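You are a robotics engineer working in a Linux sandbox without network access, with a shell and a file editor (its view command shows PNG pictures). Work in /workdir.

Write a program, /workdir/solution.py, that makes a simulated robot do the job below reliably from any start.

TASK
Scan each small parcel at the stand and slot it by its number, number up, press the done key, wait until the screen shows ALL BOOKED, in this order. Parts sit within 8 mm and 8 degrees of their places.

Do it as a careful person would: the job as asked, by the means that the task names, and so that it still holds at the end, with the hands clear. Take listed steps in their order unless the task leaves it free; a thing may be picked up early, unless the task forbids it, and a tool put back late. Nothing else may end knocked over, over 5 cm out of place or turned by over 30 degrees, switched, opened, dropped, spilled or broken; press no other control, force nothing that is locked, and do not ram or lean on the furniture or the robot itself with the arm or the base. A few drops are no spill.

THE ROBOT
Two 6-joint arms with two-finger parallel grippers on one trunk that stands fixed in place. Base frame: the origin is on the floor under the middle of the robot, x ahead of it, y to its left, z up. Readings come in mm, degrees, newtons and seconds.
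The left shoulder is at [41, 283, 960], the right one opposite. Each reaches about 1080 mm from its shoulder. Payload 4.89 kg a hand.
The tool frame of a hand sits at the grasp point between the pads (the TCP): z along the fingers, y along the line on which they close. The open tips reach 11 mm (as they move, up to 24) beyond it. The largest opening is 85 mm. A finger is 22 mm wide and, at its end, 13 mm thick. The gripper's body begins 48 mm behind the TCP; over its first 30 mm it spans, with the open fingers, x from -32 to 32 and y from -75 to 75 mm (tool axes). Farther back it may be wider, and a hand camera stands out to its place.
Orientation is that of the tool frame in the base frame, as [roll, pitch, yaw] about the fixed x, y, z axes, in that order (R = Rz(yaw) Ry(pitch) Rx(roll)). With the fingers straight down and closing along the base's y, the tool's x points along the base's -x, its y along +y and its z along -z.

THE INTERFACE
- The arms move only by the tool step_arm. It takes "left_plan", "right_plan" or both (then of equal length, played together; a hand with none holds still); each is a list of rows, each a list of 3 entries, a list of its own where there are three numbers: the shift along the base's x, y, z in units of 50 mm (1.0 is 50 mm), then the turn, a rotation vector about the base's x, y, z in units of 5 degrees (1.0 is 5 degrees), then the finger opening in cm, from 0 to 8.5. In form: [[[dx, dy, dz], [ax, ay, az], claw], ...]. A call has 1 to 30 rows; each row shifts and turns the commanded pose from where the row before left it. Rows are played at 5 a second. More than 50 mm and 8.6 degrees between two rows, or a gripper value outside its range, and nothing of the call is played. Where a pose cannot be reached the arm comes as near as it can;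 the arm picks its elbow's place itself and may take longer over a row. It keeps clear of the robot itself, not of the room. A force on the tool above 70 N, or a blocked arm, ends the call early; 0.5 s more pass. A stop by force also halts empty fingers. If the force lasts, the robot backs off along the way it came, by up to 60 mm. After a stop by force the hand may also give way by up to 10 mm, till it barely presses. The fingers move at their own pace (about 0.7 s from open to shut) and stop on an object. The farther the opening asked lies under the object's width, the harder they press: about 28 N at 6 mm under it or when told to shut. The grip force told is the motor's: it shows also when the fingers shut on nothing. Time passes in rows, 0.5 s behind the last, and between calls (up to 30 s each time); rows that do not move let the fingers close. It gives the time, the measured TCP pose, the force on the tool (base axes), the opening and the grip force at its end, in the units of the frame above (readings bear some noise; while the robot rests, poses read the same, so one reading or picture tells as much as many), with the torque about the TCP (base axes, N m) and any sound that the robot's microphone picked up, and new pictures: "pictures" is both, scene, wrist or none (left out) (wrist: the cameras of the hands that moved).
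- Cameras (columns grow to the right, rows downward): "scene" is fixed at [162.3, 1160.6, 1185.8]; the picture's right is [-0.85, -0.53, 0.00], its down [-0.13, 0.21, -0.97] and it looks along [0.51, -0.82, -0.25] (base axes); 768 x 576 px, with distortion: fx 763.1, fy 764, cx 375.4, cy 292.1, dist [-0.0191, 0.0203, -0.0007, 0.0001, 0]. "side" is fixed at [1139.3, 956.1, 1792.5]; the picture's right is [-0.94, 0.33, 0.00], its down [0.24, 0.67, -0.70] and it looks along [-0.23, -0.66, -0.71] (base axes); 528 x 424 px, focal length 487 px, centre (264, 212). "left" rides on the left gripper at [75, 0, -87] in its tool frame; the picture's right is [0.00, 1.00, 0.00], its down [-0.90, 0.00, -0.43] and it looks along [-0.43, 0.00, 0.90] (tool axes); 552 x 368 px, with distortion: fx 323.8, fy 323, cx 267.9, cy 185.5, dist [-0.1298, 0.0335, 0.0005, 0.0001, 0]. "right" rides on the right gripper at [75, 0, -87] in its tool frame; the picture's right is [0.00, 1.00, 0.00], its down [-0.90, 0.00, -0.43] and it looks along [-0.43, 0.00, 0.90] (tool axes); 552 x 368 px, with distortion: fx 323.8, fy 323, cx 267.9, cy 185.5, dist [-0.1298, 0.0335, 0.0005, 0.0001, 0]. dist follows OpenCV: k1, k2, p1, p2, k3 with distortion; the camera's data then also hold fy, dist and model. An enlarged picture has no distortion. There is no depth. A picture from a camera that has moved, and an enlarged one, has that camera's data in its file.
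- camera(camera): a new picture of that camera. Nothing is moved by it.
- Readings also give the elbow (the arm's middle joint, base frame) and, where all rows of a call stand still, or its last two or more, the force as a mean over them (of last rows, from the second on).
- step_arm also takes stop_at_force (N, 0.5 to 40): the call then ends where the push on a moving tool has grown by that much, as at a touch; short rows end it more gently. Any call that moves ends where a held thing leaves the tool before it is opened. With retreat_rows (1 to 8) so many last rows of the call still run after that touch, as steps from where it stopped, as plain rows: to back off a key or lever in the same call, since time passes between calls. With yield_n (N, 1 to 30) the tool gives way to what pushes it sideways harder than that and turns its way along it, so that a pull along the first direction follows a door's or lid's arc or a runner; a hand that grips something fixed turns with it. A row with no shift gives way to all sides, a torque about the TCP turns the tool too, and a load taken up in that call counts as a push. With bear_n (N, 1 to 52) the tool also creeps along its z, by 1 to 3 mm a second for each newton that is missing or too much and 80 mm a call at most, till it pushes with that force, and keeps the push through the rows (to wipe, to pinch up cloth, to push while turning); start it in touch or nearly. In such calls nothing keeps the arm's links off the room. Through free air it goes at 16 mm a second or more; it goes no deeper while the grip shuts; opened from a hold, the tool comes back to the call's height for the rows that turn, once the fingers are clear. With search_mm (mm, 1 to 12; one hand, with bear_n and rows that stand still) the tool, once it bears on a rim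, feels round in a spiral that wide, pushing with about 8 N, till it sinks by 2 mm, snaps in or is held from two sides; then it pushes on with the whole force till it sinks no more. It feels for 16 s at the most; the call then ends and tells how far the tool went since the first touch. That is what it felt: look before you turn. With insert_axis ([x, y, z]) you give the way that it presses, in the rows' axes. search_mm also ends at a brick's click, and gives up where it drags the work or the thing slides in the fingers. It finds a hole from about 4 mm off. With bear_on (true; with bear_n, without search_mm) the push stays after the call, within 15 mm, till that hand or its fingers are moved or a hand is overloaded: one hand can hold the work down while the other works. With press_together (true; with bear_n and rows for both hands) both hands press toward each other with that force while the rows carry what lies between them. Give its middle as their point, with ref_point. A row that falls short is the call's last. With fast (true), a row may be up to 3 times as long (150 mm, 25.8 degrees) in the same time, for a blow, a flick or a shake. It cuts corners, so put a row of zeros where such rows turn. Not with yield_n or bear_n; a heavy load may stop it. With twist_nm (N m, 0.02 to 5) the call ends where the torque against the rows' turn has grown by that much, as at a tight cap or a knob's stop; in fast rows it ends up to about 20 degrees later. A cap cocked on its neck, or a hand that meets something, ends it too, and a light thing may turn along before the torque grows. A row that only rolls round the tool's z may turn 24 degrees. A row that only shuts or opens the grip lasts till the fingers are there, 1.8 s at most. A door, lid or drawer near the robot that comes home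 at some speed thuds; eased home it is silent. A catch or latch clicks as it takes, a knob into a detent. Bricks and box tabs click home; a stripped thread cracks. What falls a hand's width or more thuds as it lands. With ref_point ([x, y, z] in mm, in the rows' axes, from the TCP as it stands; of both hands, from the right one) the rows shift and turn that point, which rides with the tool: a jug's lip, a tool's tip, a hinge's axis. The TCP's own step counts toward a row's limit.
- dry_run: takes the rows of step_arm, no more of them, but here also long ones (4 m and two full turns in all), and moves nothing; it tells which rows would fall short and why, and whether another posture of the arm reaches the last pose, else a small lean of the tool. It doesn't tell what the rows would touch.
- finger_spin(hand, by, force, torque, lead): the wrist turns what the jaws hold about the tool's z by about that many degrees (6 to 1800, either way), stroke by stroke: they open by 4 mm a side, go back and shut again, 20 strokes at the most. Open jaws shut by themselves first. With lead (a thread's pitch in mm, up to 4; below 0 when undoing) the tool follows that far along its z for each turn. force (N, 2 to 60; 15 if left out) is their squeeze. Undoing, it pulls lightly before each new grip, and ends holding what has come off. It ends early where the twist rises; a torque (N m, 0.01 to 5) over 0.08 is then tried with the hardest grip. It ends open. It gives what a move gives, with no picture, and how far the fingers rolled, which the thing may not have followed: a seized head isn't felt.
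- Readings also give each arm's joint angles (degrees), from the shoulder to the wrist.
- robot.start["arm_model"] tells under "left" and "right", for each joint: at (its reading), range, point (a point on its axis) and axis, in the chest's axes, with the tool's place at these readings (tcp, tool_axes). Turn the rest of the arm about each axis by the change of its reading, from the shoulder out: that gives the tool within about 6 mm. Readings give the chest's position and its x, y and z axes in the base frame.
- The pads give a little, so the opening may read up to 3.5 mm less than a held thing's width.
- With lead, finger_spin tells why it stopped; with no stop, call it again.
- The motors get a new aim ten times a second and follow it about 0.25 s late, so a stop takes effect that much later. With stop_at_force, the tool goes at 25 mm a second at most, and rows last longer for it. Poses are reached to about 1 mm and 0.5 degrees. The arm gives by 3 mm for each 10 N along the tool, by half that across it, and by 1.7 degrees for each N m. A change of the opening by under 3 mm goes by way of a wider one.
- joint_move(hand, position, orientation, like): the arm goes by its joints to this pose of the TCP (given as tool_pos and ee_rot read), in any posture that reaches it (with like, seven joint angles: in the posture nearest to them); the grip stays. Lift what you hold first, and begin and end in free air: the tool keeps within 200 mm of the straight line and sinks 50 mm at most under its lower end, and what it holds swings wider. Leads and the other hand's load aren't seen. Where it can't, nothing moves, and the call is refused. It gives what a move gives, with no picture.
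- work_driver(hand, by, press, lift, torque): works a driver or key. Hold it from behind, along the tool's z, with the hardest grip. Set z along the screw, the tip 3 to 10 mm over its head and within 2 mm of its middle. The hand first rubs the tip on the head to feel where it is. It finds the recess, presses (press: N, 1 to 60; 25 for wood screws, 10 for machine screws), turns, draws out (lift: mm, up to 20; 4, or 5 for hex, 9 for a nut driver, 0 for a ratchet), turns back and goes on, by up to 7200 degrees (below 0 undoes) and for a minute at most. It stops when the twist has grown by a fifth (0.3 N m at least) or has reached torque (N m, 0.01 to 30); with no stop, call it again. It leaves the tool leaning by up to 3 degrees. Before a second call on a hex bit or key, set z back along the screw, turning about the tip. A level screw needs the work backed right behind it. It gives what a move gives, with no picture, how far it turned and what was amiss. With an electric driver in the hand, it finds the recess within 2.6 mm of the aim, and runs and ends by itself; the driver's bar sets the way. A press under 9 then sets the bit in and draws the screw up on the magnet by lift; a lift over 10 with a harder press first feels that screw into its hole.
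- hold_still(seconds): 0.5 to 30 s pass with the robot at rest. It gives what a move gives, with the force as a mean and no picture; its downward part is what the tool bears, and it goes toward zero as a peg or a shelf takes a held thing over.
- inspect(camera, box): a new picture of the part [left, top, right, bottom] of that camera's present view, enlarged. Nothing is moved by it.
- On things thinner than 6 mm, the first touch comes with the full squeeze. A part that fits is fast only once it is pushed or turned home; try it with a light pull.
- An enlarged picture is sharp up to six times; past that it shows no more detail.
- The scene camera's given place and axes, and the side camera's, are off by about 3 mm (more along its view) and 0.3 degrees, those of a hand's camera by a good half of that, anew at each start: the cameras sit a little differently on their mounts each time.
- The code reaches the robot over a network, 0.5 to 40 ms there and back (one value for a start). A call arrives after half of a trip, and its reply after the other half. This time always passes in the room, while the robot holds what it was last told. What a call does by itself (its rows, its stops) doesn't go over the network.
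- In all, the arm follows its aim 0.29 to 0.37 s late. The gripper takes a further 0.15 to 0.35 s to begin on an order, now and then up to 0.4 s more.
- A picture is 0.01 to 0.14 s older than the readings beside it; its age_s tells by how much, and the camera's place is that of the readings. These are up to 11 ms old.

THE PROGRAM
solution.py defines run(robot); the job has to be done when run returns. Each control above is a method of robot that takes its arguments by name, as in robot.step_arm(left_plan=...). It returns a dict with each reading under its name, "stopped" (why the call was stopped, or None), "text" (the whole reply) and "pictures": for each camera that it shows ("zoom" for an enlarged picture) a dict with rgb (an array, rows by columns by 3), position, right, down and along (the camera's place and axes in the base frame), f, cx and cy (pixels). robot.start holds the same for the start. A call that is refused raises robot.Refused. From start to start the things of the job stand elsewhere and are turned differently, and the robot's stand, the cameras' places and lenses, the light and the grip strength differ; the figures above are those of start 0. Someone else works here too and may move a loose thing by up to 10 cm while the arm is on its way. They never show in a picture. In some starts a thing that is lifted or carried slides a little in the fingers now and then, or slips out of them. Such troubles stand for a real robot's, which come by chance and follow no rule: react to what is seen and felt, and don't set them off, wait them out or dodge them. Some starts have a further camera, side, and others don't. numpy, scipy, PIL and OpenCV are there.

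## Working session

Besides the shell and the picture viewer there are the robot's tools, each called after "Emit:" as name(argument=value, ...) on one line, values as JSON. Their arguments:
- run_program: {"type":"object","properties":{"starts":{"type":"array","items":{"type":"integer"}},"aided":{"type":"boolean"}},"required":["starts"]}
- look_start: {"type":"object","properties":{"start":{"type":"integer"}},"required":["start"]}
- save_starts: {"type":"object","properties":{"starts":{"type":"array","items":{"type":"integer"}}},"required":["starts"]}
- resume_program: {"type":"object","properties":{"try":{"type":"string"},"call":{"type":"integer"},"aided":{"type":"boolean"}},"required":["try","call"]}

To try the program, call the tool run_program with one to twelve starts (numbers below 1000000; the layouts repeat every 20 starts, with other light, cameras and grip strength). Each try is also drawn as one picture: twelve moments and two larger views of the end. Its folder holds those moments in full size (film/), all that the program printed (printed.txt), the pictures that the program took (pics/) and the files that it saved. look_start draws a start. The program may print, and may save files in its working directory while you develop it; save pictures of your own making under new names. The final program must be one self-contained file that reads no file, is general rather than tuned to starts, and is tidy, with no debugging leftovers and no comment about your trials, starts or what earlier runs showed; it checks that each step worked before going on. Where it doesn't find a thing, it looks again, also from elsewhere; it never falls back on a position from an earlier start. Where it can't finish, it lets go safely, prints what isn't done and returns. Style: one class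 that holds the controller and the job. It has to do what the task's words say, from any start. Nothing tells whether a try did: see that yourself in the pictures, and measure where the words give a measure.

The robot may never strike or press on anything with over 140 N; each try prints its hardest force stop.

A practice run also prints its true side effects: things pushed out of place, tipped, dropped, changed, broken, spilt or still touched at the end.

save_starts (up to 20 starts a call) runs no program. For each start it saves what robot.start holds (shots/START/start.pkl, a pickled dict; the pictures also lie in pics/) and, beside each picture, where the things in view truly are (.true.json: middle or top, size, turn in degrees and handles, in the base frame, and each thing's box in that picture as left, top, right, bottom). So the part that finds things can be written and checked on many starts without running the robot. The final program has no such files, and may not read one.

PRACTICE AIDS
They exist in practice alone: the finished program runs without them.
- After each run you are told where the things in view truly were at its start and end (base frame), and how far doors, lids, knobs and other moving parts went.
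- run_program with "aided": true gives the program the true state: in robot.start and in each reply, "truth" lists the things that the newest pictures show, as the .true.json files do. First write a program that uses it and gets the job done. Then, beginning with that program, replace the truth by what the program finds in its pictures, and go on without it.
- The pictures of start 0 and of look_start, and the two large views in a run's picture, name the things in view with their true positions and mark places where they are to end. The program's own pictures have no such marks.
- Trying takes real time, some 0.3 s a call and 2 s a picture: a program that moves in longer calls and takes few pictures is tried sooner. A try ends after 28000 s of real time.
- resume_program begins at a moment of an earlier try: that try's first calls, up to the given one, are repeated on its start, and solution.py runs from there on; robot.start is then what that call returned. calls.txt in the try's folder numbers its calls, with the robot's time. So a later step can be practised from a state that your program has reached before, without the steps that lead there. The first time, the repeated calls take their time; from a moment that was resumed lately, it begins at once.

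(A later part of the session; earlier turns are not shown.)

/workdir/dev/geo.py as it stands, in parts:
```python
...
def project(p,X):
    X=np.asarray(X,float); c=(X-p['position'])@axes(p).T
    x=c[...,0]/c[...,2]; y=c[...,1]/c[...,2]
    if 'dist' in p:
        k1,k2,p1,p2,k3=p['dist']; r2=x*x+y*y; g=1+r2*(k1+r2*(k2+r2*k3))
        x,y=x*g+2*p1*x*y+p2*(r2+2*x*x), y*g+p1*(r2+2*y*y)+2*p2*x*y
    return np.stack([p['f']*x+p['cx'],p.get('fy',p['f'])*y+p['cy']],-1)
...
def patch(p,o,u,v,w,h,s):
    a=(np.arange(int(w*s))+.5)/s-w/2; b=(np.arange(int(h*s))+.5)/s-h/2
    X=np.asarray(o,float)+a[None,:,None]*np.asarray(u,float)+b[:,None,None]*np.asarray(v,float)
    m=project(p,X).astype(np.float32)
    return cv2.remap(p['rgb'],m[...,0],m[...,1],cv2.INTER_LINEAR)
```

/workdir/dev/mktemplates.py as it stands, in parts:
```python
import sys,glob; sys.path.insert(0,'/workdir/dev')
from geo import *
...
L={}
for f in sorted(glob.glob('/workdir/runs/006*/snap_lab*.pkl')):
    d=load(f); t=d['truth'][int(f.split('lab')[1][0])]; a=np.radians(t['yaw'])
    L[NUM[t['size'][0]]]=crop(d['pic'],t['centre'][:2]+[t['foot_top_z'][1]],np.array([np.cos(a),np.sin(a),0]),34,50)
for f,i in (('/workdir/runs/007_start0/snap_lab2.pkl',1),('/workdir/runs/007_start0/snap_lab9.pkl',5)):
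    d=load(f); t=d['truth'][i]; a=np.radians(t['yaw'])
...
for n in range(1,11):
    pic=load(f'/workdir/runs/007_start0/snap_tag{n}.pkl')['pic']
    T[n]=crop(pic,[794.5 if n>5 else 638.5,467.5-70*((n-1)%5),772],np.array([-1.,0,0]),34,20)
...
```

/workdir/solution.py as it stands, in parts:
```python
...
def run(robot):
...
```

View /tmp/a.png

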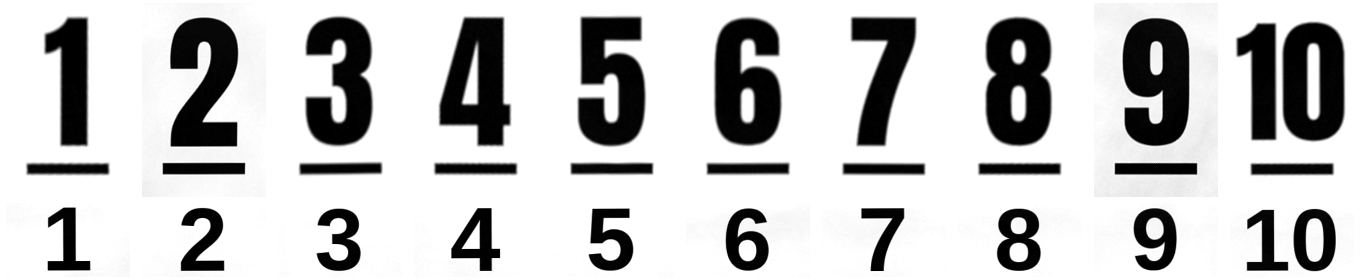

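```bash
cd /workdir; cat > dev/mkoutlines.py <<'EOF'
import sys,glob; sys.path.insert(0,'/workdir/dev')
from geo import *
NUM={114:7,118:2,121:10,125:5,116:3,120:9,124:1,115:6,119:4,122:8}
def crop(pic,c,ex,W,H,S=10):
    c=np.array(c,float); ey=np.cross([0,0,1],ex); M=5
    for it in range(5):
        im=patch(pic,c,ey,ex,W+2*M+4,H+2*M+4,S).astype(np.float32); y=cv2.GaussianBlur(im[...,1]-im[...,2],(0,0),1.5)
        if it==0:
            y=cv2.GaussianBlur(2*im[...,1]-im[...,0]-im[...,2],(0,0),2)
            m=(y>0.55*np.percentile(y,85)).astype(np.uint8)
            cs=max(cv2.findContours(m,0,1)[0],key=cv2.contourArea); (u,v),_,_=cv2.minAreaRect(cs)
            c=c+ey*((u+.5)/S-(W/2+M+2))+ex*((v+.5)/S-(H/2+M+2)); continue
        def edge(y,A,B,sgn):
            out=[]
            for r in range(int((M+2+2)*S),int((M+2+B-2)*S),5):
                c0=int((M+2+(A if sgn>0 else 0))*S); seg=y[r-2:r+3,c0-8:c0+8].mean(0); g=np.maximum(-sgn*np.diff(seg),0)**2
                out.append(((r+.5)/S-(B/2+M+2),(c0-8+1+np.sum(g*np.arange(15))/g.sum())/S-(A/2+M+2)))
            return np.polyfit(*np.array(out).T,1)
        l,r,t,b=edge(y,W,H,-1),edge(y,W,H,1),edge(y.T,H,W,-1),edge(y.T,H,W,1)
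        c=c+ey*(l[1]+r[1])/2+ex*(t[1]+b[1])/2
        ex,ey=(ex+ey*(l[0]+r[0])/2)*(b[1]-t[1])/H,(ey+ex*(t[0]+b[0])/2)*(r[1]-l[1])/W
    print(np.round([np.linalg.norm(ex)*H,np.linalg.norm(ey)*W],2),end=' ')
    g=cv2.GaussianBlur(patch(pic,c,ey,ex,W,H,S)[...,1].astype(np.float32),(0,0),1)
    k=(g<(np.percentile(g,75)+np.percentile(g,3))/2*1.05).astype(np.uint8); k[:6]=0;k[-6:]=0;k[:,:12]=0;k[:,-12:]=0
    return [cv2.approxPolyDP(q,2.2,True).reshape(-1,2) for q in cv2.findContours(k,cv2.RETR_LIST,1)[0] if cv2.contourArea(q)>100]
L={}
for f in sorted(glob.glob('/workdir/runs/006*/snap_lab*.pkl')):
    d=load(f); t=d['truth'][int(f.split('lab')[1][0])]; a=np.radians(t['yaw'])
    L[NUM[t['size'][0]]]=crop(d['pic'],t['centre'][:2]+[t['foot_top_z'][1]],np.array([np.cos(a),np.sin(a),0]),34,50)
for f,i in (('/workdir/runs/007_start0/snap_lab2.pkl',1),('/workdir/runs/007_start0/snap_lab9.pkl',5)):
    d=load(f); t=d['truth'][i]; a=np.radians(t['yaw'])
    L[NUM[t['size'][0]]]=crop(d['pic'],t['centre'][:2]+[t['foot_top_z'][1]],np.array([np.cos(a),np.sin(a),0]),34,50)
T={n:crop(load(f'/workdir/runs/007_start0/snap_tag{n}.pkl')['pic'],[794.5 if n>5 else 638.5,467.5-70*((n-1)%5),772],np.array([-1.,0,0]),34,20) for n in range(1,11)}
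import textwrap
out=''
print([ [q.min(0).tolist()+q.max(0).tolist() for q in L[n] if q[:,1].min()>390] for n in L])
for name,D in (('LABEL_INK',L),('TAG_INK',T)):
    out+=name+' = {\n'
    for n in range(1,11):
        s=' / '.join(' '.join(f'{round((x+.5)/2)},{round((y+.5)/2)}' for x,y in q) for q in D[n])
        lines=textwrap.wrap(s,100,drop_whitespace=False)
        out+=f'    {n}: '+('\n'+' '*(6+len(str(n)))).join(f'"{l}"' for l in lines)+',\n'
    out+='}\n'
open('/workdir/dev/ink.py','w').write(out)
EOF
python3 dev/mkoutlines.py; wc dev/ink.py; head -8 dev/ink.py
cat > dev/vis.py <<'EOF'
import functools
from types import SimpleNamespace

import cv2
import numpy as np
from scipy.optimize import least_squares, linear_sum_assignment
from scipy.spatial.transform import Rotation

#INK

PRINTS = {"label": ((34.0, 50.0), LABEL_INK), "tag": ((34.0, 20.0), TAG_INK)}
X, Y, Z = np.eye(3)


# ---------------------------------------------------------------- geometry

def turn(axis, degrees):
    """Rotation matrix about a unit axis."""
    return cv2.Rodrigues(np.radians(degrees) * np.asarray(axis, float))[0]


def heading(v):
    """Direction of a vector in the table plane, in degrees."""
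    return float(np.degrees(np.arctan2(v[1], v[0])))


def wrap(degrees, period=360.0):
    return (degrees + period / 2) % period - period / 2


def frame(position, axes=None):
    """A pose as a 4 x 4 matrix."""
    pose = np.eye(4)
    pose[:3, 3] = position
    if axes is not None:
        pose[:3, :3] = axes
    return pose


def apply(pose, points):
    return np.asarray(points, float) @ pose[:3, :3].T + pose[:3, 3]


def tilt_of(pose):
    """Angle between a pose's z axis and the vertical, in degrees."""
    return float(np.degrees(np.arccos(np.clip(pose[2, 2], -1, 1))))


# ---------------------------------------------------------------- pictures

def project(view, points):
    """Pixel places of points."""
    local = (np.asarray(points, float) - view.pose[:3, 3]) @ view.pose[:3, :3]
    depth = np.maximum(local[..., 2], 1.0)
    x, y = np.clip(local[..., 0] / depth, -2, 2), np.clip(local[..., 1] / depth, -2, 2)
    k1, k2, p1, p2, k3 = view.dist
    r2 = x * x + y * y
    gain = 1 + r2 * (k1 + r2 * (k2 + r2 * k3))
    u = x * gain + 2 * p1 * x * y + p2 * (r2 + 2 * x * x)
    v = y * gain + p1 * (r2 + 2 * y * y) + 2 * p2 * x * y
    return np.stack([view.k[0, 0] * u + view.k[0, 2], view.k[1, 1] * v + view.k[1, 2]], -1)


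def rays(view, pixels):
    """Unit directions of sight through pixels."""
    flat = cv2.undistortPointsIter(np.asarray(pixels, float).reshape(-1, 1, 2), view.k, view.dist,
                                   None, None, (cv2.TERM_CRITERIA_COUNT, 20, 0)).reshape(-1, 2)
    along = np.c_[flat, np.ones(len(flat))] @ view.pose[:3, :3].T
    return along / np.linalg.norm(along, axis=1, keepdims=True)


def on_level(view, pixels, z):
    """Where the lines of sight through pixels meet the level z."""
    along, eye = rays(view, pixels), view.pose[:3, 3]
    return eye + along * ((z - eye[2]) / np.minimum(along[:, 2], -1e-3))[:, None]


def in_picture(view, pixels, margin=1.0):
    rows, columns = view.rgb.shape[:2]
    u, v = pixels[..., 0], pixels[..., 1]
    return (u > margin) & (v > margin) & (u < columns - 1 - margin) & (v < rows - 1 - margin)


def sample(view, points):
    """Colours of a grid of points, and which of them lie in the picture."""
    pixels = project(view, points).astype(np.float32)
    colours = cv2.remap(view.rgb, pixels, None, cv2.INTER_LINEAR, borderMode=cv2.BORDER_REPLICATE)
    return colours, in_picture(view, pixels)


def grid(half_x, half_y, step):
    """Points of a rectangle in its own plane; rows run along x, columns along y."""
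    xs, ys = (step * (np.arange(n) - (n - 1) / 2) for n in (round(2 * half_x / step), round(2 * half_y / step)))
    x, y = np.meshgrid(xs, ys, indexing="ij")
    return np.stack([x, y, np.zeros_like(x)], -1)


def yellowness(rgb):
    return np.clip(1.5 * rgb[..., 1] - 0.5 * rgb[..., 0] - rgb[..., 2], 0, None)


# ---------------------------------------------------------------- printed numbers

@functools.lru_cache(None)
def drawing(kind, number, blur):
    """Ink and surroundings of a label or tag at 1 mm, with a rim of 2 mm, blurred by so many mm."""
    (width, height), outlines = PRINTS[kind]
    ink = np.zeros((int(height + 4) * 10, int(width + 4) * 10), np.float32)
    loops = [np.array([point.split(",") for point in loop.split()], np.int32) * 2 + 20
             for loop in outlines[number].split("/")]
    cv2.fillPoly(ink, [2 * loop - 1 for loop in loops], 1.0, shift=1)
    outside = np.ones_like(ink)
    outside[20:-20, 20:-20] = 0
    return [cv2.resize(cv2.GaussianBlur(layer, (0, 0), 10 * blur), None, fx=0.1, fy=0.1,
                       interpolation=cv2.INTER_AREA) for layer in (ink, outside)]


@functools.lru_cache(None)
def print_model(kind, number, blur):
    """Points of a print, and the layers of which any picture of it is a mix, whatever the light."""
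    width, height = PRINTS[kind][0]
    points = grid(height / 2 + 2, width / 2 + 2, 1.0)
    ink, outside = drawing(kind, number, blur)
    paper = 1 - ink - outside
    x, y = points[..., 0] / height, points[..., 1] / width
    layers = [paper, paper * x, paper * y, paper * x * x, paper * y * y, ink, ink * (1 - ink),
              outside, outside * x, outside * y, outside * (1 - outside)]
    return points, np.stack(layers, -1).reshape(-1, len(layers))


def blur_of(view, pose):
    return float(np.clip(round(4 * np.linalg.norm(pose[:3, 3] - view.pose[:3, 3]) / view.k[0, 0]) / 4, 0.5, 1.5))


def fit_print(view, kind, number, pose, free=(0, 1, 2, 5), rounds=8):
    """Refines the pose of a print. free: which of its shifts (0-2) and turns (3-5) may change.

    Gives the pose, the share of the picture's contrast that the print explains, and the share in view."""
    points, layers = print_model(kind, number, blur_of(view, pose))

    def moved(change):
        step = np.zeros(6)
        step[list(free)] = change
        return pose @ frame(step[:3], cv2.Rodrigues(step[3:] / 25)[0])

    def misfit(at):
        colours = sample(view, apply(at, points))[0].reshape(-1, 3)[seen]
        colours = colours - colours.mean(0)
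        return ((colours - basis @ (basis.T @ colours)) / (np.linalg.norm(colours) + 1e-6)).ravel()

    for round_ in range(rounds + 1):
        seen = sample(view, apply(pose, points))[1].ravel()
        if seen.mean() < 0.4:
            return pose, 0.0, 0.0
        basis = np.linalg.qr(layers[seen])[0]
        error = misfit(pose)
        if round_ == rounds:
            break
        slopes = np.stack([misfit(moved(d)) - misfit(moved(-d)) for d in 0.4 * np.eye(len(free))], 1) / 0.8
        normal = slopes.T @ slopes
        change = -np.linalg.solve(normal + 1e-4 * np.trace(normal) * np.eye(len(free)) + 1e-12, slopes.T @ error)
        costs = {gain: np.sum(misfit(moved(gain * change)) ** 2) for gain in (0, 1, 2, 4)}
        gain = min(costs, key=costs.get)
        if gain * np.abs(change).max() < 0.02:
            break
        pose = moved(gain * change)
    return pose, 1 - float(error @ error), float(seen.mean())


@functools.lru_cache(None)
def search_shapes(kind, step):
    """A print with no particular number, turned all the way round."""
    paper = np.mean([1 - sum(drawing(kind, number, 1.0)) for number in NUMBERS], 0)
    size = 2 * round((np.hypot(*PRINTS[kind][0]) / 2 + 2) / step) + 1
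    disc = cv2.getStructuringElement(cv2.MORPH_ELLIPSE, (size, size)).astype(np.float32)
    middle = (np.array(paper.shape[::-1]) - 1) / 2
    shapes = {}
    for yaw in range(0, 180, 9):
        matrix = cv2.getRotationMatrix2D(tuple(middle), yaw, 1 / step)
        matrix[:, 2] += size // 2 - middle
        shape = cv2.warpAffine((paper + paper[::-1, ::-1]) / 2, matrix, (size, size))
        shape = (shape - shape.sum() / disc.sum()) * disc
        shapes[yaw] = shape / np.linalg.norm(shape)
    return shapes, disc


def print_candidates(view, kind, plane, half, most):
    """Likely poses of prints within a square part of a plane."""
    step = 2.0
    points = grid(half, half, step)
    colours, inside = sample(view, apply(plane, points))
    yellow = yellowness(colours) * inside
    shapes, disc = search_shapes(kind, step)
    spread = cv2.filter2D(yellow ** 2, -1, disc) - cv2.filter2D(yellow, -1, disc) ** 2 / disc.sum()
    likeness = np.stack([cv2.filter2D(yellow, -1, shape) for shape in shapes.values()])
    best = likeness.max(0) / np.sqrt(np.maximum(spread, 0) + 30 * disc.sum()) * inside
    peaks = np.argwhere((best == cv2.dilate(best, np.ones((15, 15)))) & (best > 0.45))
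    peaks = sorted(map(tuple, peaks), key=lambda peak: -best[peak])[:most]
    return [plane @ frame(points[peak], turn(Z, list(shapes)[likeness[:, peak[0], peak[1]].argmax()]))
            for peak in peaks]


def read_print(view, kind, guess, numbers=NUMBERS, free=(0, 1, 2, 5)):
    """The number and pose of the print near a guess, or None."""
    trials = [(*fit_print(view, kind, number, guess @ frame(0, turn(Z, yaw)), free, rounds=1), number)
              for number in numbers for yaw in (0, 180)]
    trials.sort(key=lambda trial: -trial[1])
    if trials[0][1] < 0.45:
        return None
    trials = [(*fit_print(view, kind, trial[3], trial[0], free), trial[3]) for trial in trials[:4]]
    pose, score, share, number = max(trials, key=lambda trial: trial[1])
    return SimpleNamespace(number=number, pose=pose, score=score, share=share, view=view)
EOF
cat > dev/vt.py <<'EOF'
import pickle,glob,time,sys
src=open('/workdir/dev/vis.py').read().replace('#INK','NUMBERS = range(1, 11)\n'+open('/workdir/dev/ink.py').read())
exec(src)
np.set_printoptions(precision=2,suppress=True,linewidth=150)
NUM={114:7,118:2,121:10,125:5,116:3,120:9,124:1,115:6,119:4,122:8}
def mkview(p,mount=np.eye(4)):
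    A=np.array([p['right'],p['down'],p['along']],float).T; U,_,V=np.linalg.svd(A)
    return SimpleNamespace(rgb=p['rgb'].astype(np.float32),pose=frame(p['position'],U@V)@mount,dist=np.array(p.get('dist',np.zeros(5)),float),
        k=np.array([[p['f'],0,p['cx']-.5],[0,p.get('fy',p['f']),p['cy']-.5],[0,0,1]]))
def load(f): return pickle.load(open(f,'rb'))
EOF
cat > /tmp/t.py <<'EOF'
exec(open('/workdir/dev/vt.py').read())
for f in sorted(glob.glob('/workdir/runs/006_start4/snap_sv[1456].pkl')):
    d=load(f); v=mkview(d['pic']); t0=time.time()
    T={NUM[t['size'][0]]:t for t in d['truth'] if t['name']=='small parcel'}
    c=on_level(v,[[276,170]],822)[0]
    for g in print_candidates(v,'label',frame(c),330,16):
        r=read_print(v,'label',g)
        if r:
            t=T[r.number]; print(r.number,round(r.score,3),round(r.share,2),r.pose[:3,3]-(t['centre'][:2]+[t['foot_top_z'][1]]),round(wrap(heading(r.pose[:,0])-t['yaw']),1))
    print(f[-20:],time.time()-t0)
EOF
python3 /tmp/t.py
```

```text
[50.06 34.06] [49.95 34.05] [50.12 34.17] [49.87 33.97] [50.08 34.19] [49.99 34.09] [50.04 34.13] [50.04 34.15] [50.09 34.2 ] [49.85 33.96] [50.07 34.16] [49.82 33.94] [49.72 33.91] [20.07 34.14] [20.04 34.1 ] [20.05 34.13] [20.03 34.1 ] [20.01 34.08] [20.06 34.14] [20.05 34.11] [20.06 34.13] [20.05 34.12] [20.06 34.13] [[[68, 409, 271, 435]], [[68, 408, 271, 435]], [[67, 408, 271, 435]], [[68, 408, 271, 434]], [[68, 408, 271, 434]], [[68, 408, 271, 434]], [[67, 409, 272, 435]], [[68, 408, 271, 434]], [[67, 408, 272, 436]], [[67, 408, 272, 436]]]
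  62  807 5426 dev/ink.py
LABEL_INK = {
    1: "34,206 34,216 36,217 134,217 136,216 136,207 134,204 35,205 / 86,22 74,35 57,43 56,64 58,66 61,66 "
       "73,60 76,62 76,180 82,182 107,182 109,179 109,23",
    2: "34,205 34,217 35,218 136,217 136,204 / 65,25 53,34 48,43 44,60 43,85 76,86 77,60 79,55 83,52 90,53 "
       "93,57 94,74 90,88 85,98 57,135 49,150 44,167 44,183 125,183 126,153 85,153 83,152 90,141 114,110 "
       "123,92 128,69 125,46 118,34 104,25 94,22 82,22",
    3: "34,206 34,215 36,217 134,217 136,215 136,206 134,204 35,205 / 79,22 62,26 51,34 45,47 44,68 74,69 "
       "75,67 76,56 80,51 85,50 91,53 93,59 93,68 91,74 87,78 78,80 76,83 76,105 77,107 85,109 90,115 93,125"
9 0.989 1.0 [-1.34  0.41  3.28] -0.3
1 0.988 1.0 [-2.08  2.12  5.85] 0.6
7 0.991 1.0 [-1.53  0.73  4.32] 0.2
2 0.986 0.66 [-1.63  0.56  4.71] 0.3
_start4/snap_sv1.pkl 4.486536026000977
4 0.96 1.0 [ 2.77  0.44 -1.38] 0.4
5 0.958 1.0 [ 1.4   1.22 -0.78] 0.6
1 0.954 1.0 [0.26 0.62 1.33] 0.4
7 0.947 1.0 [ 1.45  1.79 -1.08] -0.0
2 0.944 1.0 [ 1.7   1.05 -2.38] 0.2
6 0.933 1.0 [ 3.24  0.33 -2.86] -0.2
9 0.946 1.0 [ 0.05 -0.36  1.71] -0.5
3 0.948 1.0 [ 1.07  0.07 -2.12] 0.4
10 0.942 1.0 [0.28 0.72 0.79] 0.0
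6 0.931 1.0 [-175.44 -330.71  -77.05] -90.7
10 0.63 1.0 [-35.04   1.87   1.87] 179.9
4 0.802 0.89 [-417.3  -160.24  -12.08] 0.8
1 0.75 0.96 [-194.74 -438.53  -71.37] 73.3
7 0.865 1.0 [  23.67 -490.86  -23.11] 161.1
_start4/snap_sv4.pkl 11.951602697372437
8 0.947 1.0 [-0.12  2.8   3.49] 0.4
4 0.961 1.0 [ 2.46  0.53 -1.93] 0.3
6 0.957 1.0 [ 2.41  0.75 -4.68] -0.3
1 0.948 1.0 [ 1.73  1.17 -1.01] 0.5
9 0.923 1.0 [ 1.32 -0.28  1.22] -0.6
5 0.965 0.61 [ 1.43  1.   -2.75] 0.6
5 0.543 1.0 [472.49  62.55  13.45] -95.6
6 0.722 1.0 [-118.14  -14.31   14.67] 89.4
10 0.652 0.96 [37.87 93.06 -3.12] -9.5
_start4/snap_sv5.pkl 8.06804871559143
4 0.963 1.0 [ 2.85 -0.61 -2.23] 0.4
1 0.953 1.0 [ 1.6   0.95 -1.07] 0.2
6 0.95 1.0 [ 1.21  0.31 -0.97] -0.2
9 0.949 1.0 [ 1.38  1.17 -0.25] -0.4
2 0.956 1.0 [ 0.87 -0.06 -3.28] 0.2
5 0.951 0.95 [1.25 2.17 0.32] 0.6
10 0.931 1.0 [0.93 2.12 1.79] 0.1
4 0.859 0.9 [-271.    449.21   -5.22] -6.1
3 0.851 1.0 [ 33.16 593.78  23.72] 1.8
2 0.747 0.85 [ -4.44 417.24 -25.14] -166.2
6 0.586 1.0 [ 62.47 377.97 -40.8 ] -177.5
1 0.656 1.0 [  2.13 252.98  11.56] -111.7
4 0.795 1.0 [-136.89  512.49   -7.2 ] -2.6
_start4/snap_sv6.pkl 12.064175367355347
```

```bash
cd /workdir; python3 - <<'EOF'
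s=open('dev/vis.py').read()
a=s.index('def project(view'); b=s.index('def yellowness')
s=s[:a]+'''def make_view(picture, mount=np.eye(4)):
    """A picture without its distortion, with the camera's pose corrected by the error of its mount."""
    u, _, v = np.linalg.svd(np.array([picture[name] for name in ("right", "down", "along")], float).T)
    k = np.array([[picture["f"], 0, picture["cx"] - 0.5],
                  [0, picture.get("fy", picture["f"]), picture["cy"] - 0.5],
                  [0, 0, 1]])
    rgb = np.asarray(picture["rgb"], np.float32)
    valid = np.ones(rgb.shape[:2], np.float32)
    if "dist" in picture:
        wide = k + [[0, 0, 40], [0, 0, 24], [0, 0, 0]]
        maps = cv2.initUndistortRectifyMap(k, np.array(picture["dist"], float), None, wide,
                                           (rgb.shape[1] + 80, rgb.shape[0] + 48), cv2.CV_32FC1)
        rgb = cv2.remap(rgb, *maps, cv2.INTER_CUBIC, borderMode=cv2.BORDER_REPLICATE)
        valid, k = cv2.remap(valid, *maps, cv2.INTER_NEAREST), wide
    mounted = frame(picture["position"], u @ v)
    return SimpleNamespace(rgb=rgb, valid=valid, k=k, mounted=mounted, pose=mounted @ mount)


def project(view, points):
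    """Pixel places of points."""
    local = (np.asarray(points, float) - view.pose[:3, 3]) @ view.pose[:3, :3] @ view.k.T
    return local[..., :2] / np.maximum(local[..., 2:], 1.0)


def rays(view, pixels):
    """Unit directions of sight through pixels."""
    pixels = np.asarray(pixels, float).reshape(-1, 2)
    along = np.c_[pixels, np.ones(len(pixels))] @ np.linalg.inv(view.k).T @ view.pose[:3, :3].T
    return along / np.linalg.norm(along, axis=1, keepdims=True)


def on_level(view, pixels, z):
    """Where the lines of sight through pixels meet the level z."""
    along, eye = rays(view, pixels), view.pose[:3, 3]
    return eye + along * ((z - eye[2]) / np.minimum(along[:, 2], -1e-3))[:, None]


def grid(shape, step):
    """Points of a rectangle in its own plane; rows run along x, columns along y."""
    x, y = np.meshgrid(*(step * (np.arange(n) - (n - 1) / 2) for n in shape), indexing="ij")
    return np.stack([x, y, np.zeros_like(x)], -1)


def rectify(view, plane, shape, step, image=None):
    """The picture, or an image like it, as it lies on the grid(shape, step) of a plane."""
    corner = plane[:3, 3] - step * plane[:3, :2] @ (np.array(shape) - 1) / 2
    spans = np.column_stack([step * plane[:3, 1], step * plane[:3, 0], corner - view.pose[:3, 3]])
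    return cv2.warpPerspective(view.rgb if image is None else image, view.k @ view.pose[:3, :3].T @ spans,
                               shape[::-1], flags=cv2.INTER_LINEAR | cv2.WARP_INVERSE_MAP)


def visible(view, plane, shape, step):
    """Which points of that grid lie in the picture."""
    ahead = (apply(plane, grid(shape, step)) - view.pose[:3, 3]) @ view.pose[:3, 2] > 10
    return (rectify(view, plane, shape, step, view.valid) > 0.99) & ahead


'''+s[b:]
a=s.index('@functools.lru_cache(None)\ndef print_model'); b=s.index('@functools.lru_cache(None)\ndef search_shapes')
s=s[:a]+'''@functools.lru_cache(None)
def print_layers(kind, number, blur):
    """The layers of which any picture of a print is a mix, whatever the light."""
    ink, outside = drawing(kind, number, blur)
    x, y, _ = np.moveaxis(grid(ink.shape, 0.025), -1, 0)
    paper = 1 - ink - outside
    layers = [paper, ink, outside, paper * x, paper * y, paper * x * x, paper * y * y,
              outside * x, outside * y, ink * (1 - ink), outside * (1 - outside)]
    return np.stack(layers, -1).reshape(-1, len(layers)).astype(np.float32)


def fit_print(view, kind, number, pose, free=LEVEL, rounds=10):
    """Refines the pose of a print. free: which of its shifts (0-2) and turns (3-5) may change.

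    The score is the share of the picture's contrast that the print explains; 0 if its colours are wrong."""
    blur = np.clip(round(4 * np.linalg.norm(pose[:3, 3] - view.pose[:3, 3]) / view.k[0, 0]) / 4, 0.5, 1.5)
    layers, shape = print_layers(kind, number, blur), drawing(kind, number, blur)[0].shape

    def moved(change):
        step = np.zeros(6)
        step[list(free)] = change
        return pose @ frame(step[:3], cv2.Rodrigues(step[3:] / 25)[0])

    def misfit(at):
        colours = rectify(view, at, shape, 1.0).reshape(-1, 3) * seen
        left = colours - basis @ (mixer @ colours)
        contrast = np.vdot(colours, colours) - np.sum((seen.T @ colours) ** 2) / seen.sum()
        return left.ravel() / np.sqrt(max(contrast, 1.0))

    for round_ in range(rounds + 1):
        seen = visible(view, pose, shape, 1.0).reshape(-1, 1).astype(np.float32)
        if seen.mean() < 0.4:
            return SimpleNamespace(number=number, pose=pose, score=0.0, share=0.0, view=view)
        basis = layers * seen
        mixer = np.linalg.solve(basis.T @ basis + 1e-3 * np.eye(basis.shape[1]), basis.T).astype(np.float32)
        error = misfit(pose)
        if round_ == rounds:
            break
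        slopes = np.stack([misfit(moved(d)) - misfit(moved(-d)) for d in 0.4 * np.eye(len(free))]) / 0.8
        normal = slopes @ slopes.T
        change = -np.linalg.solve(normal + (1e-5 * np.trace(normal) + 1e-9) * np.eye(len(free)), slopes @ error)
        change *= min(1.0, 8 / (np.abs(change).max() + 1e-9))
        gain = min((0, 1, 2, 4), key=lambda gain: np.linalg.norm(misfit(moved(gain * change))))
        if gain * np.abs(change).max() < 0.03:
            break
        pose = moved(gain * change)
    paper, ink = (mixer @ rectify(view, pose, shape, 1.0).reshape(-1, 3))[:2]
    yellow = 0.8 * paper[1] < paper[0] < 1.45 * paper[1] and paper[2] < 0.72 * paper[1] and ink[1] < 0.7 * paper[1]
    return SimpleNamespace(number=number, pose=pose, score=float(1 - error @ error) * yellow,
                           share=float(seen.mean()), view=view)


'''+s[b:]
a=s.index('def print_candidates')
s=s[:a]+'''def print_candidates(view, kind, plane, half, most):
    """Likely poses of prints within a square part of a plane."""
    step = 2.0
    shape = (round(2 * half / step),) * 2
    inside = visible(view, plane, shape, step)
    yellow = yellowness(rectify(view, plane, shape, step)) * inside
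    shapes, disc = search_shapes(kind, step)
    spread = cv2.filter2D(yellow ** 2, -1, disc) - cv2.filter2D(yellow, -1, disc) ** 2 / disc.sum()
    likeness = np.stack([cv2.filter2D(yellow, -1, turned) for turned in shapes.values()])
    best = likeness.max(0) / np.sqrt(np.maximum(spread, 0) + 30 * disc.sum()) * inside
    peaks = np.argwhere((best == cv2.dilate(best, np.ones((15, 15)))) & (best > 0.5))
    peaks = sorted(map(tuple, peaks), key=lambda peak: -best[peak])[:most]
    points = grid(shape, step)
    return [plane @ frame(points[peak], turn(Z, list(shapes)[likeness[:, peak[0], peak[1]].argmax()]))
            for peak in peaks]


def read_print(view, kind, guess, numbers=NUMBERS, free=LEVEL):
    """The best fit of any of these numbers near a guess, either way round."""
    def trials(pose, rounds):
        fits = [fit_print(view, kind, number, pose @ frame(0, turn(Z, yaw)), free, rounds)
                for number in numbers for yaw in (0, 180)]
        return sorted(fits, key=lambda fit: -fit.score)

    first = trials(guess, 1)[0]
    if first.score < 0.45:
        return first
    first = fit_print(view, kind, first.number, first.pose, free)
    return max((fit_print(view, kind, fit.number, fit.pose, free) for fit in trials(first.pose, 0)[:3]),
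               key=lambda fit: fit.score)
'''
s=s.replace('''    return np.clip(1.5 * rgb[..., 1] - 0.5 * rgb[..., 0] - rgb[..., 2], 0, None)''','''    red, green, blue = np.moveaxis(rgb, -1, 0)
    return np.clip(np.minimum(1.5 * green - 0.5 * red, 2.5 * red - 1.4 * green) - blue, 0, None)''')
s=s.replace('X, Y, Z = np.eye(3)\n','X, Y, Z = np.eye(3)\nLEVEL, ANY_WAY = (0, 1, 2, 5), (0, 1, 2, 3, 4, 5)\n')
open('dev/vis.py','w').write(s)
s=open('dev/vt.py').read(); a=s.index('def mkview'); b=s.index('def load'); open('dev/vt.py','w').write(s[:a]+s[b:])
EOF
cat > /tmp/t.py <<'EOF'
exec(open('/workdir/dev/vt.py').read())
for f in sorted(glob.glob('/workdir/runs/006_start*/snap_sv[1456].pkl')):
    d=load(f); v=make_view(d['pic']); t0=time.time()
    T={NUM[t['size'][0]]:t for t in d['truth'] if t['name']=='small parcel'}
    c=on_level(v,[[316,194]],822)[0]; good=[];bad=[]
    for g in print_candidates(v,'label',frame(c),330,16):
        r=read_print(v,'label',g)
        t=T[r.number]; e=r.pose[:3,3]-(t['centre'][:2]+[t['foot_top_z'][1]]); a=wrap(heading(r.pose[:,0])-t['yaw'])
        if np.linalg.norm(e)<15 and abs(a)<5: good.append((r.score,e[2]))
        else: bad.append((round(r.score,2),round(r.share,2),round(r.pose[2,3])))
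    good=np.array(good)
    print(f[-16:],round(time.time()-t0,1),len(good),good[:,0].min().round(2),good[:,1].mean().round(1),good[:,1].std().round(1),[b for b in bad if b[0]>.6],len(bad))
EOF
python3 /tmp/t.py | sed 's/np.float64//g'
```

```text
rt0/snap_sv1.pkl 3.4 5 0.94 -0.6 2.2 [((0.76), 1.0, 822)] 3
rt0/snap_sv4.pkl 3.1 8 0.98 0.2 0.9 [] 1
rt0/snap_sv5.pkl 3.2 7 0.98 -0.0 1.6 [] 2
rt0/snap_sv6.pkl 3.5 10 0.98 1.3 1.6 [] 1
t16/snap_sv1.pkl 2.0 3 0.97 -0.3 1.2 [((0.68), 1.0, 833)] 3
t16/snap_sv4.pkl 3.2 8 0.94 4.2 2.2 [((0.69), 1.0, 880)] 3
t16/snap_sv5.pkl 3.7 9 0.94 2.4 2.0 [] 3
t16/snap_sv6.pkl 3.5 8 0.72 3.7 2.7 [] 2
rt4/snap_sv1.pkl 1.9 4 0.98 4.7 0.7 [] 1
rt4/snap_sv4.pkl 3.7 9 0.94 -0.7 1.7 [] 2
rt4/snap_sv5.pkl 3.3 6 0.92 -0.4 2.5 [] 6
rt4/snap_sv6.pkl 3.3 7 0.92 -1.0 1.4 [] 3
rt9/snap_sv1.pkl 2.7 7 0.86 1.7 1.8 [] 1
rt9/snap_sv4.pkl 2.5 5 0.96 6.8 4.6 [((0.73), 1.0, 868)] 2
rt9/snap_sv5.pkl 1.9 3 0.98 8.1 1.5 [((0.74), 0.88, 827)] 3
rt9/snap_sv6.pkl 3.3 8 0.98 7.2 2.0 [((0.67), 0.96, 845)] 4
```

```bash
cd /workdir; cat > /tmp/t.py <<'EOF'
exec(open('/workdir/dev/vt.py').read())
import cProfile,pstats
S=[]
def go():
  for f in sorted(glob.glob('/workdir/runs/007_start0/snap_cal*.pkl')+glob.glob('/workdir/runs/007_start0/snap_tag[1,5,8]_full.pkl')+glob.glob('/workdir/runs/003_start0/snap_scan[0123].pkl')):
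    d=load(f); v=make_view(d['pic'])
    c=on_level(v,[[316,194]],772)[0]; out=[]
    for g in print_candidates(v,'tag',frame(c),260,14):
        r=read_print(v,'tag',g); out.append((r.number,round(r.score,2)))
        if r.score>.9 and r.share>.99: S.append(r)
    print(f[-14:],out)
cProfile.run('go()','/tmp/prof'); pstats.Stats('/tmp/prof').sort_stats('tottime').print_stats(6)
keys=sorted({s.number for s in S})
for usef in (0,1):
  def res(x):
    M=frame(x[:3],cv2.Rodrigues(np.radians(x[3:6]))[0]); P=x[7:].reshape(-1,3); out=[]
    for s in S:
        k=s.view.k.copy(); k[:2,:2]*=1+usef*x[6]/100
        out.append((project(SimpleNamespace(pose=s.view.mounted@M,k=k),P[keys.index(s.number)])-project(s.view,s.pose[:3,3]))/.2)
    return np.r_[np.ravel(out),x[:3]/3,x[3:6]/.3,x[6]/5]
  x0=np.r_[np.zeros(7),np.ravel([next(s.pose[:3,3] for s in S if s.number==k) for k in keys])]
  r=least_squares(res,x0); print(r.x[:7],np.std(r.fun)*.2,np.sqrt(np.diag(np.linalg.inv(r.jac.T@r.jac)))[:7])
print(r.x[7:].reshape(-1,3))
EOF
python3 /tmp/t.py | sed 's/np.float64//g' | grep -v '^$'
```

```text
snap_scan0.pkl [(1, (0.0)), (1, (0.0)), (1, (0.0)), (6, (0.31)), (1, (0.0)), (1, (0.0)), (1, (0.0)), (1, (0.0)), (1, (0.0))]
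snap_scan1.pkl [(1, (0.0)), (1, (0.0)), (1, (0.0)), (1, (0.0)), (1, (0.0)), (8, (0.31)), (1, (0.0)), (1, (0.0)), (1, (0.0))]
snap_scan2.pkl [(1, (0.0)), (1, (0.0)), (1, (0.0)), (1, (0.0)), (1, (0.0)), (9, (0.22)), (1, (0.0))]
snap_scan3.pkl [(1, (0.0)), (1, (0.0)), (1, (0.0)), (7, (0.94)), (6, (0.28))]
/snap_cal0.pkl [(9, (0.95)), (8, (0.96)), (3, (0.95)), (5, (0.94)), (9, (0.95)), (2, (0.94)), (4, (0.92)), (7, (0.84)), (1, (0.94)), (10, (0.94)), (1, (0.0)), (1, (0.0)), (1, (0.0)), (1, (0.0))]
/snap_cal1.pkl [(6, (0.95)), (3, (0.95)), (2, (0.93)), (7, (0.96)), (5, (0.96)), (8, (0.96)), (9, (0.97)), (4, (0.94)), (10, (0.95)), (1, (0.0)), (1, (0.0)), (1, (0.0)), (1, (0.0)), (1, (0.0))]
/snap_cal2.pkl [(3, (0.95)), (5, (0.92)), (4, (0.93)), (9, (0.96)), (7, (0.94)), (8, (0.96)), (2, (0.93)), (10, (0.93)), (1, (0.0)), (1, (0.0)), (1, (0.0)), (1, (0.0)), (1, (0.0)), (1, (0.0))]
/snap_cal3.pkl [(3, (0.95)), (2, (0.95)), (1, (0.94)), (9, (0.94)), (7, (0.95)), (8, (0.96)), (4, (0.92)), (9, (0.96)), (5, (0.94)), (10, (0.95)), (1, (0.0)), (1, (0.0)), (1, (0.0)), (1, (0.0))]
/snap_cal4.pkl [(3, (0.95)), (6, (0.94)), (8, (0.96)), (7, (0.95)), (9, (0.95)), (2, (0.96)), (1, (0.94)), (5, (0.94)), (4, (0.93)), (10, (0.94)), (1, (0.0)), (1, (0.0)), (1, (0.0)), (1, (0.0))]
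/snap_cal5.pkl [(9, (0.95)), (8, (0.95)), (5, (0.94)), (3, (0.95)), (7, (0.94)), (2, (0.93)), (4, (0.94)), (1, (0.95)), (1, (0.0)), (1, (0.0)), (1, (0.0)), (1, (0.0)), (1, (0.0)), (1, (0.0))]
_tag1_full.pkl [(7, (0.96)), (1, (0.95)), (6, (0.95)), (3, (0.96)), (2, (0.95)), (1, (0.0)), (1, (0.0)), (7, (0.4)), (1, (0.0)), (1, (0.0)), (1, (0.0)), (1, (0.0)), (1, (0.0))]
_tag5_full.pkl [(9, (0.95)), (5, (0.96)), (2, (0.93)), (3, (0.96)), (4, (0.95)), (10, (0.95)), (1, (0.0)), (1, (0.0)), (1, (0.0)), (1, (0.0)), (1, (0.0)), (1, (0.0)), (1, (0.0)), (1, (0.0))]
_tag8_full.pkl [(6, (0.96)), (7, (0.96)), (8, (0.96)), (9, (0.96)), (10, (0.95)), (1, (0.0)), (1, (0.0)), (1, (0.0)), (1, (0.0)), (1, (0.0)), (1, (0.0)), (1, (0.0)), (1, (0.0)), (1, (0.0))]
Mon Dec 21 07:58:57 2026    /tmp/prof
         4266486 function calls (4253960 primitive calls) in 37.253 seconds
   Ordered by: internal time
   List reduced from 262 to 6 due to restriction <6>
   ncalls  tottime  percall  cumtime  percall filename:lineno(function)
    62232    4.891    0.000   15.283    0.000 <string>:216(misfit)
    76062    4.101    0.000    4.101    0.000 {warpPerspective}
    76062    4.082    0.000   10.187    0.000 <string>:158(rectify)
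      286    2.628    0.009    2.628    0.009 {filter2D}
     4828    2.555    0.001   33.550    0.007 <string>:204(fit_print)
[-15.34  55.74 130.72  18.36  -0.37   9.01   0.  ] 33.95647992997453 [0.09 0.17 0.43 0.01 0.01 0.02 5.  ]
[-11.48  -0.51 205.81   8.09   1.63   4.26 -52.79] 30.93914639566993 [0.07 0.16 0.44 0.02 0.02 0.02 0.04]
[[ 6.43e+02  4.60e+02  7.43e+02]
 [ 6.39e+02  4.06e+02  7.19e+02]
 [ 6.36e+02  3.31e+02  6.95e+02]
 [ 6.32e+02  2.51e+02  6.99e+02]
 [ 6.33e+02  1.82e+02  7.19e+02]
 [ 8.13e+02  4.73e+02  6.96e+02]
 [ 5.33e+08  2.36e+08 -7.29e+08]
 [ 7.99e+02  3.20e+02  7.30e+02]
 [ 8.14e+02  2.76e+02  6.91e+02]
 [ 8.07e+02  1.62e+02  6.85e+02]]
```

```bash
cd /workdir; cat > /tmp/t.py <<'EOF'
exec(open('/workdir/dev/vt.py').read())
S=[]
for f in sorted(glob.glob('/workdir/runs/007_start0/snap_cal*.pkl')+glob.glob('/workdir/runs/007_start0/snap_tag*_full.pkl')+glob.glob('/workdir/runs/004_start0/snap_i*.pkl')+glob.glob('/workdir/runs/006_start0/snap_sv[0123].pkl')):
    d=load(f); v=make_view(d['pic'])
    for n in NUMBERS:
        r=fit_print(v,'tag',n,frame([794.5 if n>5 else 638.5,467.5-70*((n-1)%5),772],turn(Z,180)),(0,1,5))
        if r.score>.9 and r.share>.99: S.append(r)
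keys=sorted({s.number for s in S}); print(len(S))
for usef in (0,1):
  def res(x):
    M=frame(x[:3],cv2.Rodrigues(np.radians(x[3:6]))[0]); P=x[7:].reshape(-1,3); out=[]
    for s in S:
        k=s.view.k.copy(); k[:2,:2]*=1+usef*x[6]/100
        out.append((project(SimpleNamespace(pose=s.view.mounted@M,k=k),P[keys.index(s.number)])-project(s.view,s.pose[:3,3]))/.2)
    return np.r_[np.ravel(out),x[:3]/3,x[3:6]/.3,x[6]/5]
  x0=np.r_[np.zeros(7),np.ravel([next(s.pose[:3,3] for s in S if s.number==k) for k in keys])]
  r=least_squares(res,x0); print(r.x[:7],np.std(r.fun)*.2,np.sqrt(np.diag(np.linalg.inv(r.jac.T@r.jac)))[:7])
  print(r.x[7:].reshape(-1,3).T)
  if not usef: M=frame(r.x[:3],cv2.Rodrigues(np.radians(r.x[3:6]))[0])
pickle.dump(M,open('/tmp/M0.pkl','wb'))
# slot edges from calibrated views
ims=[]
for f in ('cal0','cal2','cal4'):
    v=make_view(load(f'/workdir/runs/007_start0/snap_{f}.pkl')['pic'],M)
    im=rectify(v,frame([790,327,772]),(1400,1600),.25); ims.append(im)
    g=im[...,1]; xs=790+.25*(np.arange(1400)-699.5); ys=327+.25*(np.arange(1600)-799.5)
    from scipy.signal import find_peaks
    pr=cv2.GaussianBlur(g[:,np.abs(ys-327-22)<3].mean(1),(0,0),1.5).ravel(); e=np.abs(np.gradient(pr)); print('x',xs[find_peaks(e,height=.9)[0]])
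    pr=cv2.GaussianBlur(g[np.abs(xs-690)<15].mean(0),(0,0),1.5).ravel(); e=np.abs(np.gradient(pr)); print('y',ys[find_peaks(e,height=1.2)[0]])
# labels vs truth
for f in glob.glob('/workdir/runs/007_start0/snap_lab*_full.pkl')+glob.glob('/workdir/runs/004_start0/snap_[abcfgh]_*.pkl'):
    d=load(f); v=make_view(d['pic'],M)
    for t in d['truth']:
        if t['name']!='small parcel': continue
        n=NUM[t['size'][0]]; P=frame(t['centre'][:2]+[t['foot_top_z'][1]],turn(Z,t['yaw']))
        r=fit_print(v,'label',n,P,ANY_WAY if '004' in f else LEVEL,20)
        if r.score>.9:
            E=np.linalg.inv(P)@r.pose; print(f[-12:],n,round(r.score,3),round(r.share,2),E[:3,3],np.degrees(cv2.Rodrigues(E[:3,:3])[0].ravel()),end=' ')
            if '004' in f and n==2:
                st=d['st']; T=frame(st['left_tool_pos'],Rotation.from_euler('xyz',st['left_ee_rot'],degrees=True).as_matrix()@np.diag([-1,1,-1])); E=np.linalg.inv(T)@r.pose; print('| hand',E[:3,3],np.degrees(cv2.Rodrigues(E[:3,:3])[0].ravel()),end='')
            print()
EOF
python3 /tmp/t.py | sed 's/np.float64//g' | grep -v '^$'
```

```text
140
[-0.01 -1.14 -2.05 -0.14  0.02  0.21 -0.  ] 0.1180008416395395 [0.08 0.09 0.25 0.02 0.01 0.01 5.  ]
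[[638.58 638.56 638.63 638.64 638.62 794.68 794.72 794.63 794.6  794.6 ]
 [467.92 398.01 327.89 257.86 187.86 468.05 398.   327.99 257.91 187.92]
 [774.26 774.23 774.22 774.25 774.43 774.34 774.37 774.38 774.39 774.39]]
[-0.02 -1.13 -2.26 -0.14  0.02  0.21  0.06] 0.11749386953217596 [0.08 0.09 0.34 0.02 0.01 0.01 0.07]
[[638.58 638.56 638.63 638.64 638.63 794.68 794.72 794.62 794.61 794.61]
 [467.92 398.01 327.88 257.86 187.86 468.05 398.   327.99 257.91 187.92]
 [774.27 774.26 774.26 774.29 774.45 774.37 774.4  774.42 774.41 774.4 ]]
x [618.62 626.12 651.12 660.38 767.38 782.62 807.88 911.12 939.12]
y [143.62 158.38 163.12 172.88 216.38 228.62 232.38 237.62 240.88 286.88 299.12 301.38 304.12 349.62 353.62 357.38 369.38 414.12 422.88 427.38 439.62
 478.62 492.38 497.62]
x [626.38 650.62 668.62 771.62 775.88 782.62 807.38 920.12 939.12 950.38]
y [157.38 163.38 180.12 215.62 227.88 232.88 244.88 249.38 286.12 298.38 302.38 309.62 315.62 354.12 356.88 368.62 372.12 374.62 376.88 417.12 421.88
 423.88 426.88 449.12]
x [625.88 651.12 778.12 782.12 807.62 938.62 949.62]
y [141.62 158.88 162.12 164.38 212.12 213.88 217.12 229.12 276.88 278.88 283.12 287.38 299.38 301.38 341.62 352.62 357.88 369.88 405.38 421.88 427.88
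 440.38 470.12 491.62 498.12]
ab2_full.pkl 2 0.967 1.0 [ 1.26  0.39 -1.3 ] [ 0.    0.   -0.42] 
ab9_full.pkl 7 0.964 1.0 [-0.1  -1.14  0.43] [0.   0.   0.55] 
ab9_full.pkl 10 0.954 1.0 [-0.38 -0.49  1.85] [ 0.    0.   -0.23] 
ab9_full.pkl 9 0.967 1.0 [ 0.4  -0.63  0.87] [0.   0.   0.17] 
ab9_full.pkl 1 0.967 1.0 [-1.75  0.15 -0.78] [ 0.    0.   -0.36] 
ab9_full.pkl 6 0.968 1.0 [-0.13  0.03  1.22] [ 0.    0.   -0.39] 
nap_h_in.pkl 2 0.913 1.0 [ 1.8  -0.12 -0.62] [ 0.15 -0.75  0.42] | hand [ 2.85  0.05 14.27] [ 0.15 -0.55 -0.38]
ap_a_pre.pkl 2 0.979 1.0 [0.56 0.68 0.2 ] [ 0.67 -0.86 -0.52] | hand [  0.83  -0.53 -93.5 ] [ 0.67 -0.86 -0.62]
ap_a_pre.pkl 5 0.969 1.0 [-0.45 -0.59  1.42] [ 0.16 -0.31  0.2 ] 
p_c_lift.pkl 5 0.972 1.0 [-0.66  0.29  1.29] [ 0.15 -0.    0.58] 
```

```bash
cd /workdir; cat > /tmp/t.py <<'EOF'
exec(open('/workdir/dev/vt.py').read())
M=load('/tmp/M0.pkl'); ims=[]
for f in sorted(glob.glob('/workdir/runs/004_start0/snap_[abcfghi]_*.pkl')):
    d=load(f); v=make_view(d['pic'],M)
    st=d['st']; T=frame(st['left_tool_pos'],Rotation.from_euler('xyz',st['left_ee_rot'],degrees=True).as_matrix()@np.diag([-1,1,-1]))
    t=d['truth'][1]; P=frame(t['centre'][:2]+[t['foot_top_z'][1]],turn(Z,t['yaw']))
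    r=fit_print(v,'label',2,P,ANY_WAY,30)
    E=np.linalg.inv(T)@r.pose; print(f[-12:],round(r.score,3),round(r.share,2),E[:3,3],np.degrees(cv2.Rodrigues(E[:3,:3])[0].ravel()),(np.linalg.inv(T)@P)[:3,3],(np.linalg.inv(T)@v.mounted)[:3,3])
    im=rectify(v,r.pose,(540,240),.25).clip(0,255).astype(np.uint8); cv2.rectangle(im,(120-68,270-100),(120+68,270+100),(255,0,0),1); cv2.rectangle(im,(120-88,270-236),(120+88,270+236),(0,255,255),1); ims.append(im)
cv2.imwrite('/tmp/a.png',np.hstack(ims)[...,::-1])
EOF
python3 /tmp/t.py
```

```text
ap_a_pre.pkl 0.979 1.0 [  0.83  -0.53 -93.5 ] [ 0.67 -0.86 -0.62] [  0.28  -1.21 -93.7 ] [-74.51   0.55  87.  ]
p_b_grip.pkl 0.8 1.0 [ 2.41  0.32 14.21] [ 0.5  -1.01 -0.2 ] [ 0.54  0.05 14.9 ] [-74.55   0.41  86.8 ]
p_c_lift.pkl 0.777 1.0 [ 2.59  0.33 14.48] [ 0.3  -1.15 -0.06] [ 0.49 -0.31 14.7 ] [-74.55   0.41  87.4 ]
p_f_back.pkl 0.897 1.0 [-0.69  0.27 17.54] [ 0.44  0.72 -0.12] [ 0.57 -0.36 14.9 ] [-74.15   0.38  87.17]
p_g_over.pkl 0.898 1.0 [ 0.28  0.08 16.12] [ 0.57 -0.23 -0.05] [ 0.45  0.2  15.6 ] [-74.6    0.04  86.96]
nap_h_in.pkl 0.913 1.0 [ 2.85  0.05 14.27] [ 0.15 -0.55 -0.38] [ 1.05  0.2  14.9 ] [-74.     0.14  86.86]
p_i_done.pkl 0.96 1.0 [ 33.26  -1.66 -89.96] [ 0.68 -1.48 -0.69] [ 31.26  -1.26 -87.74] [-74.46   0.21  86.71]
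```

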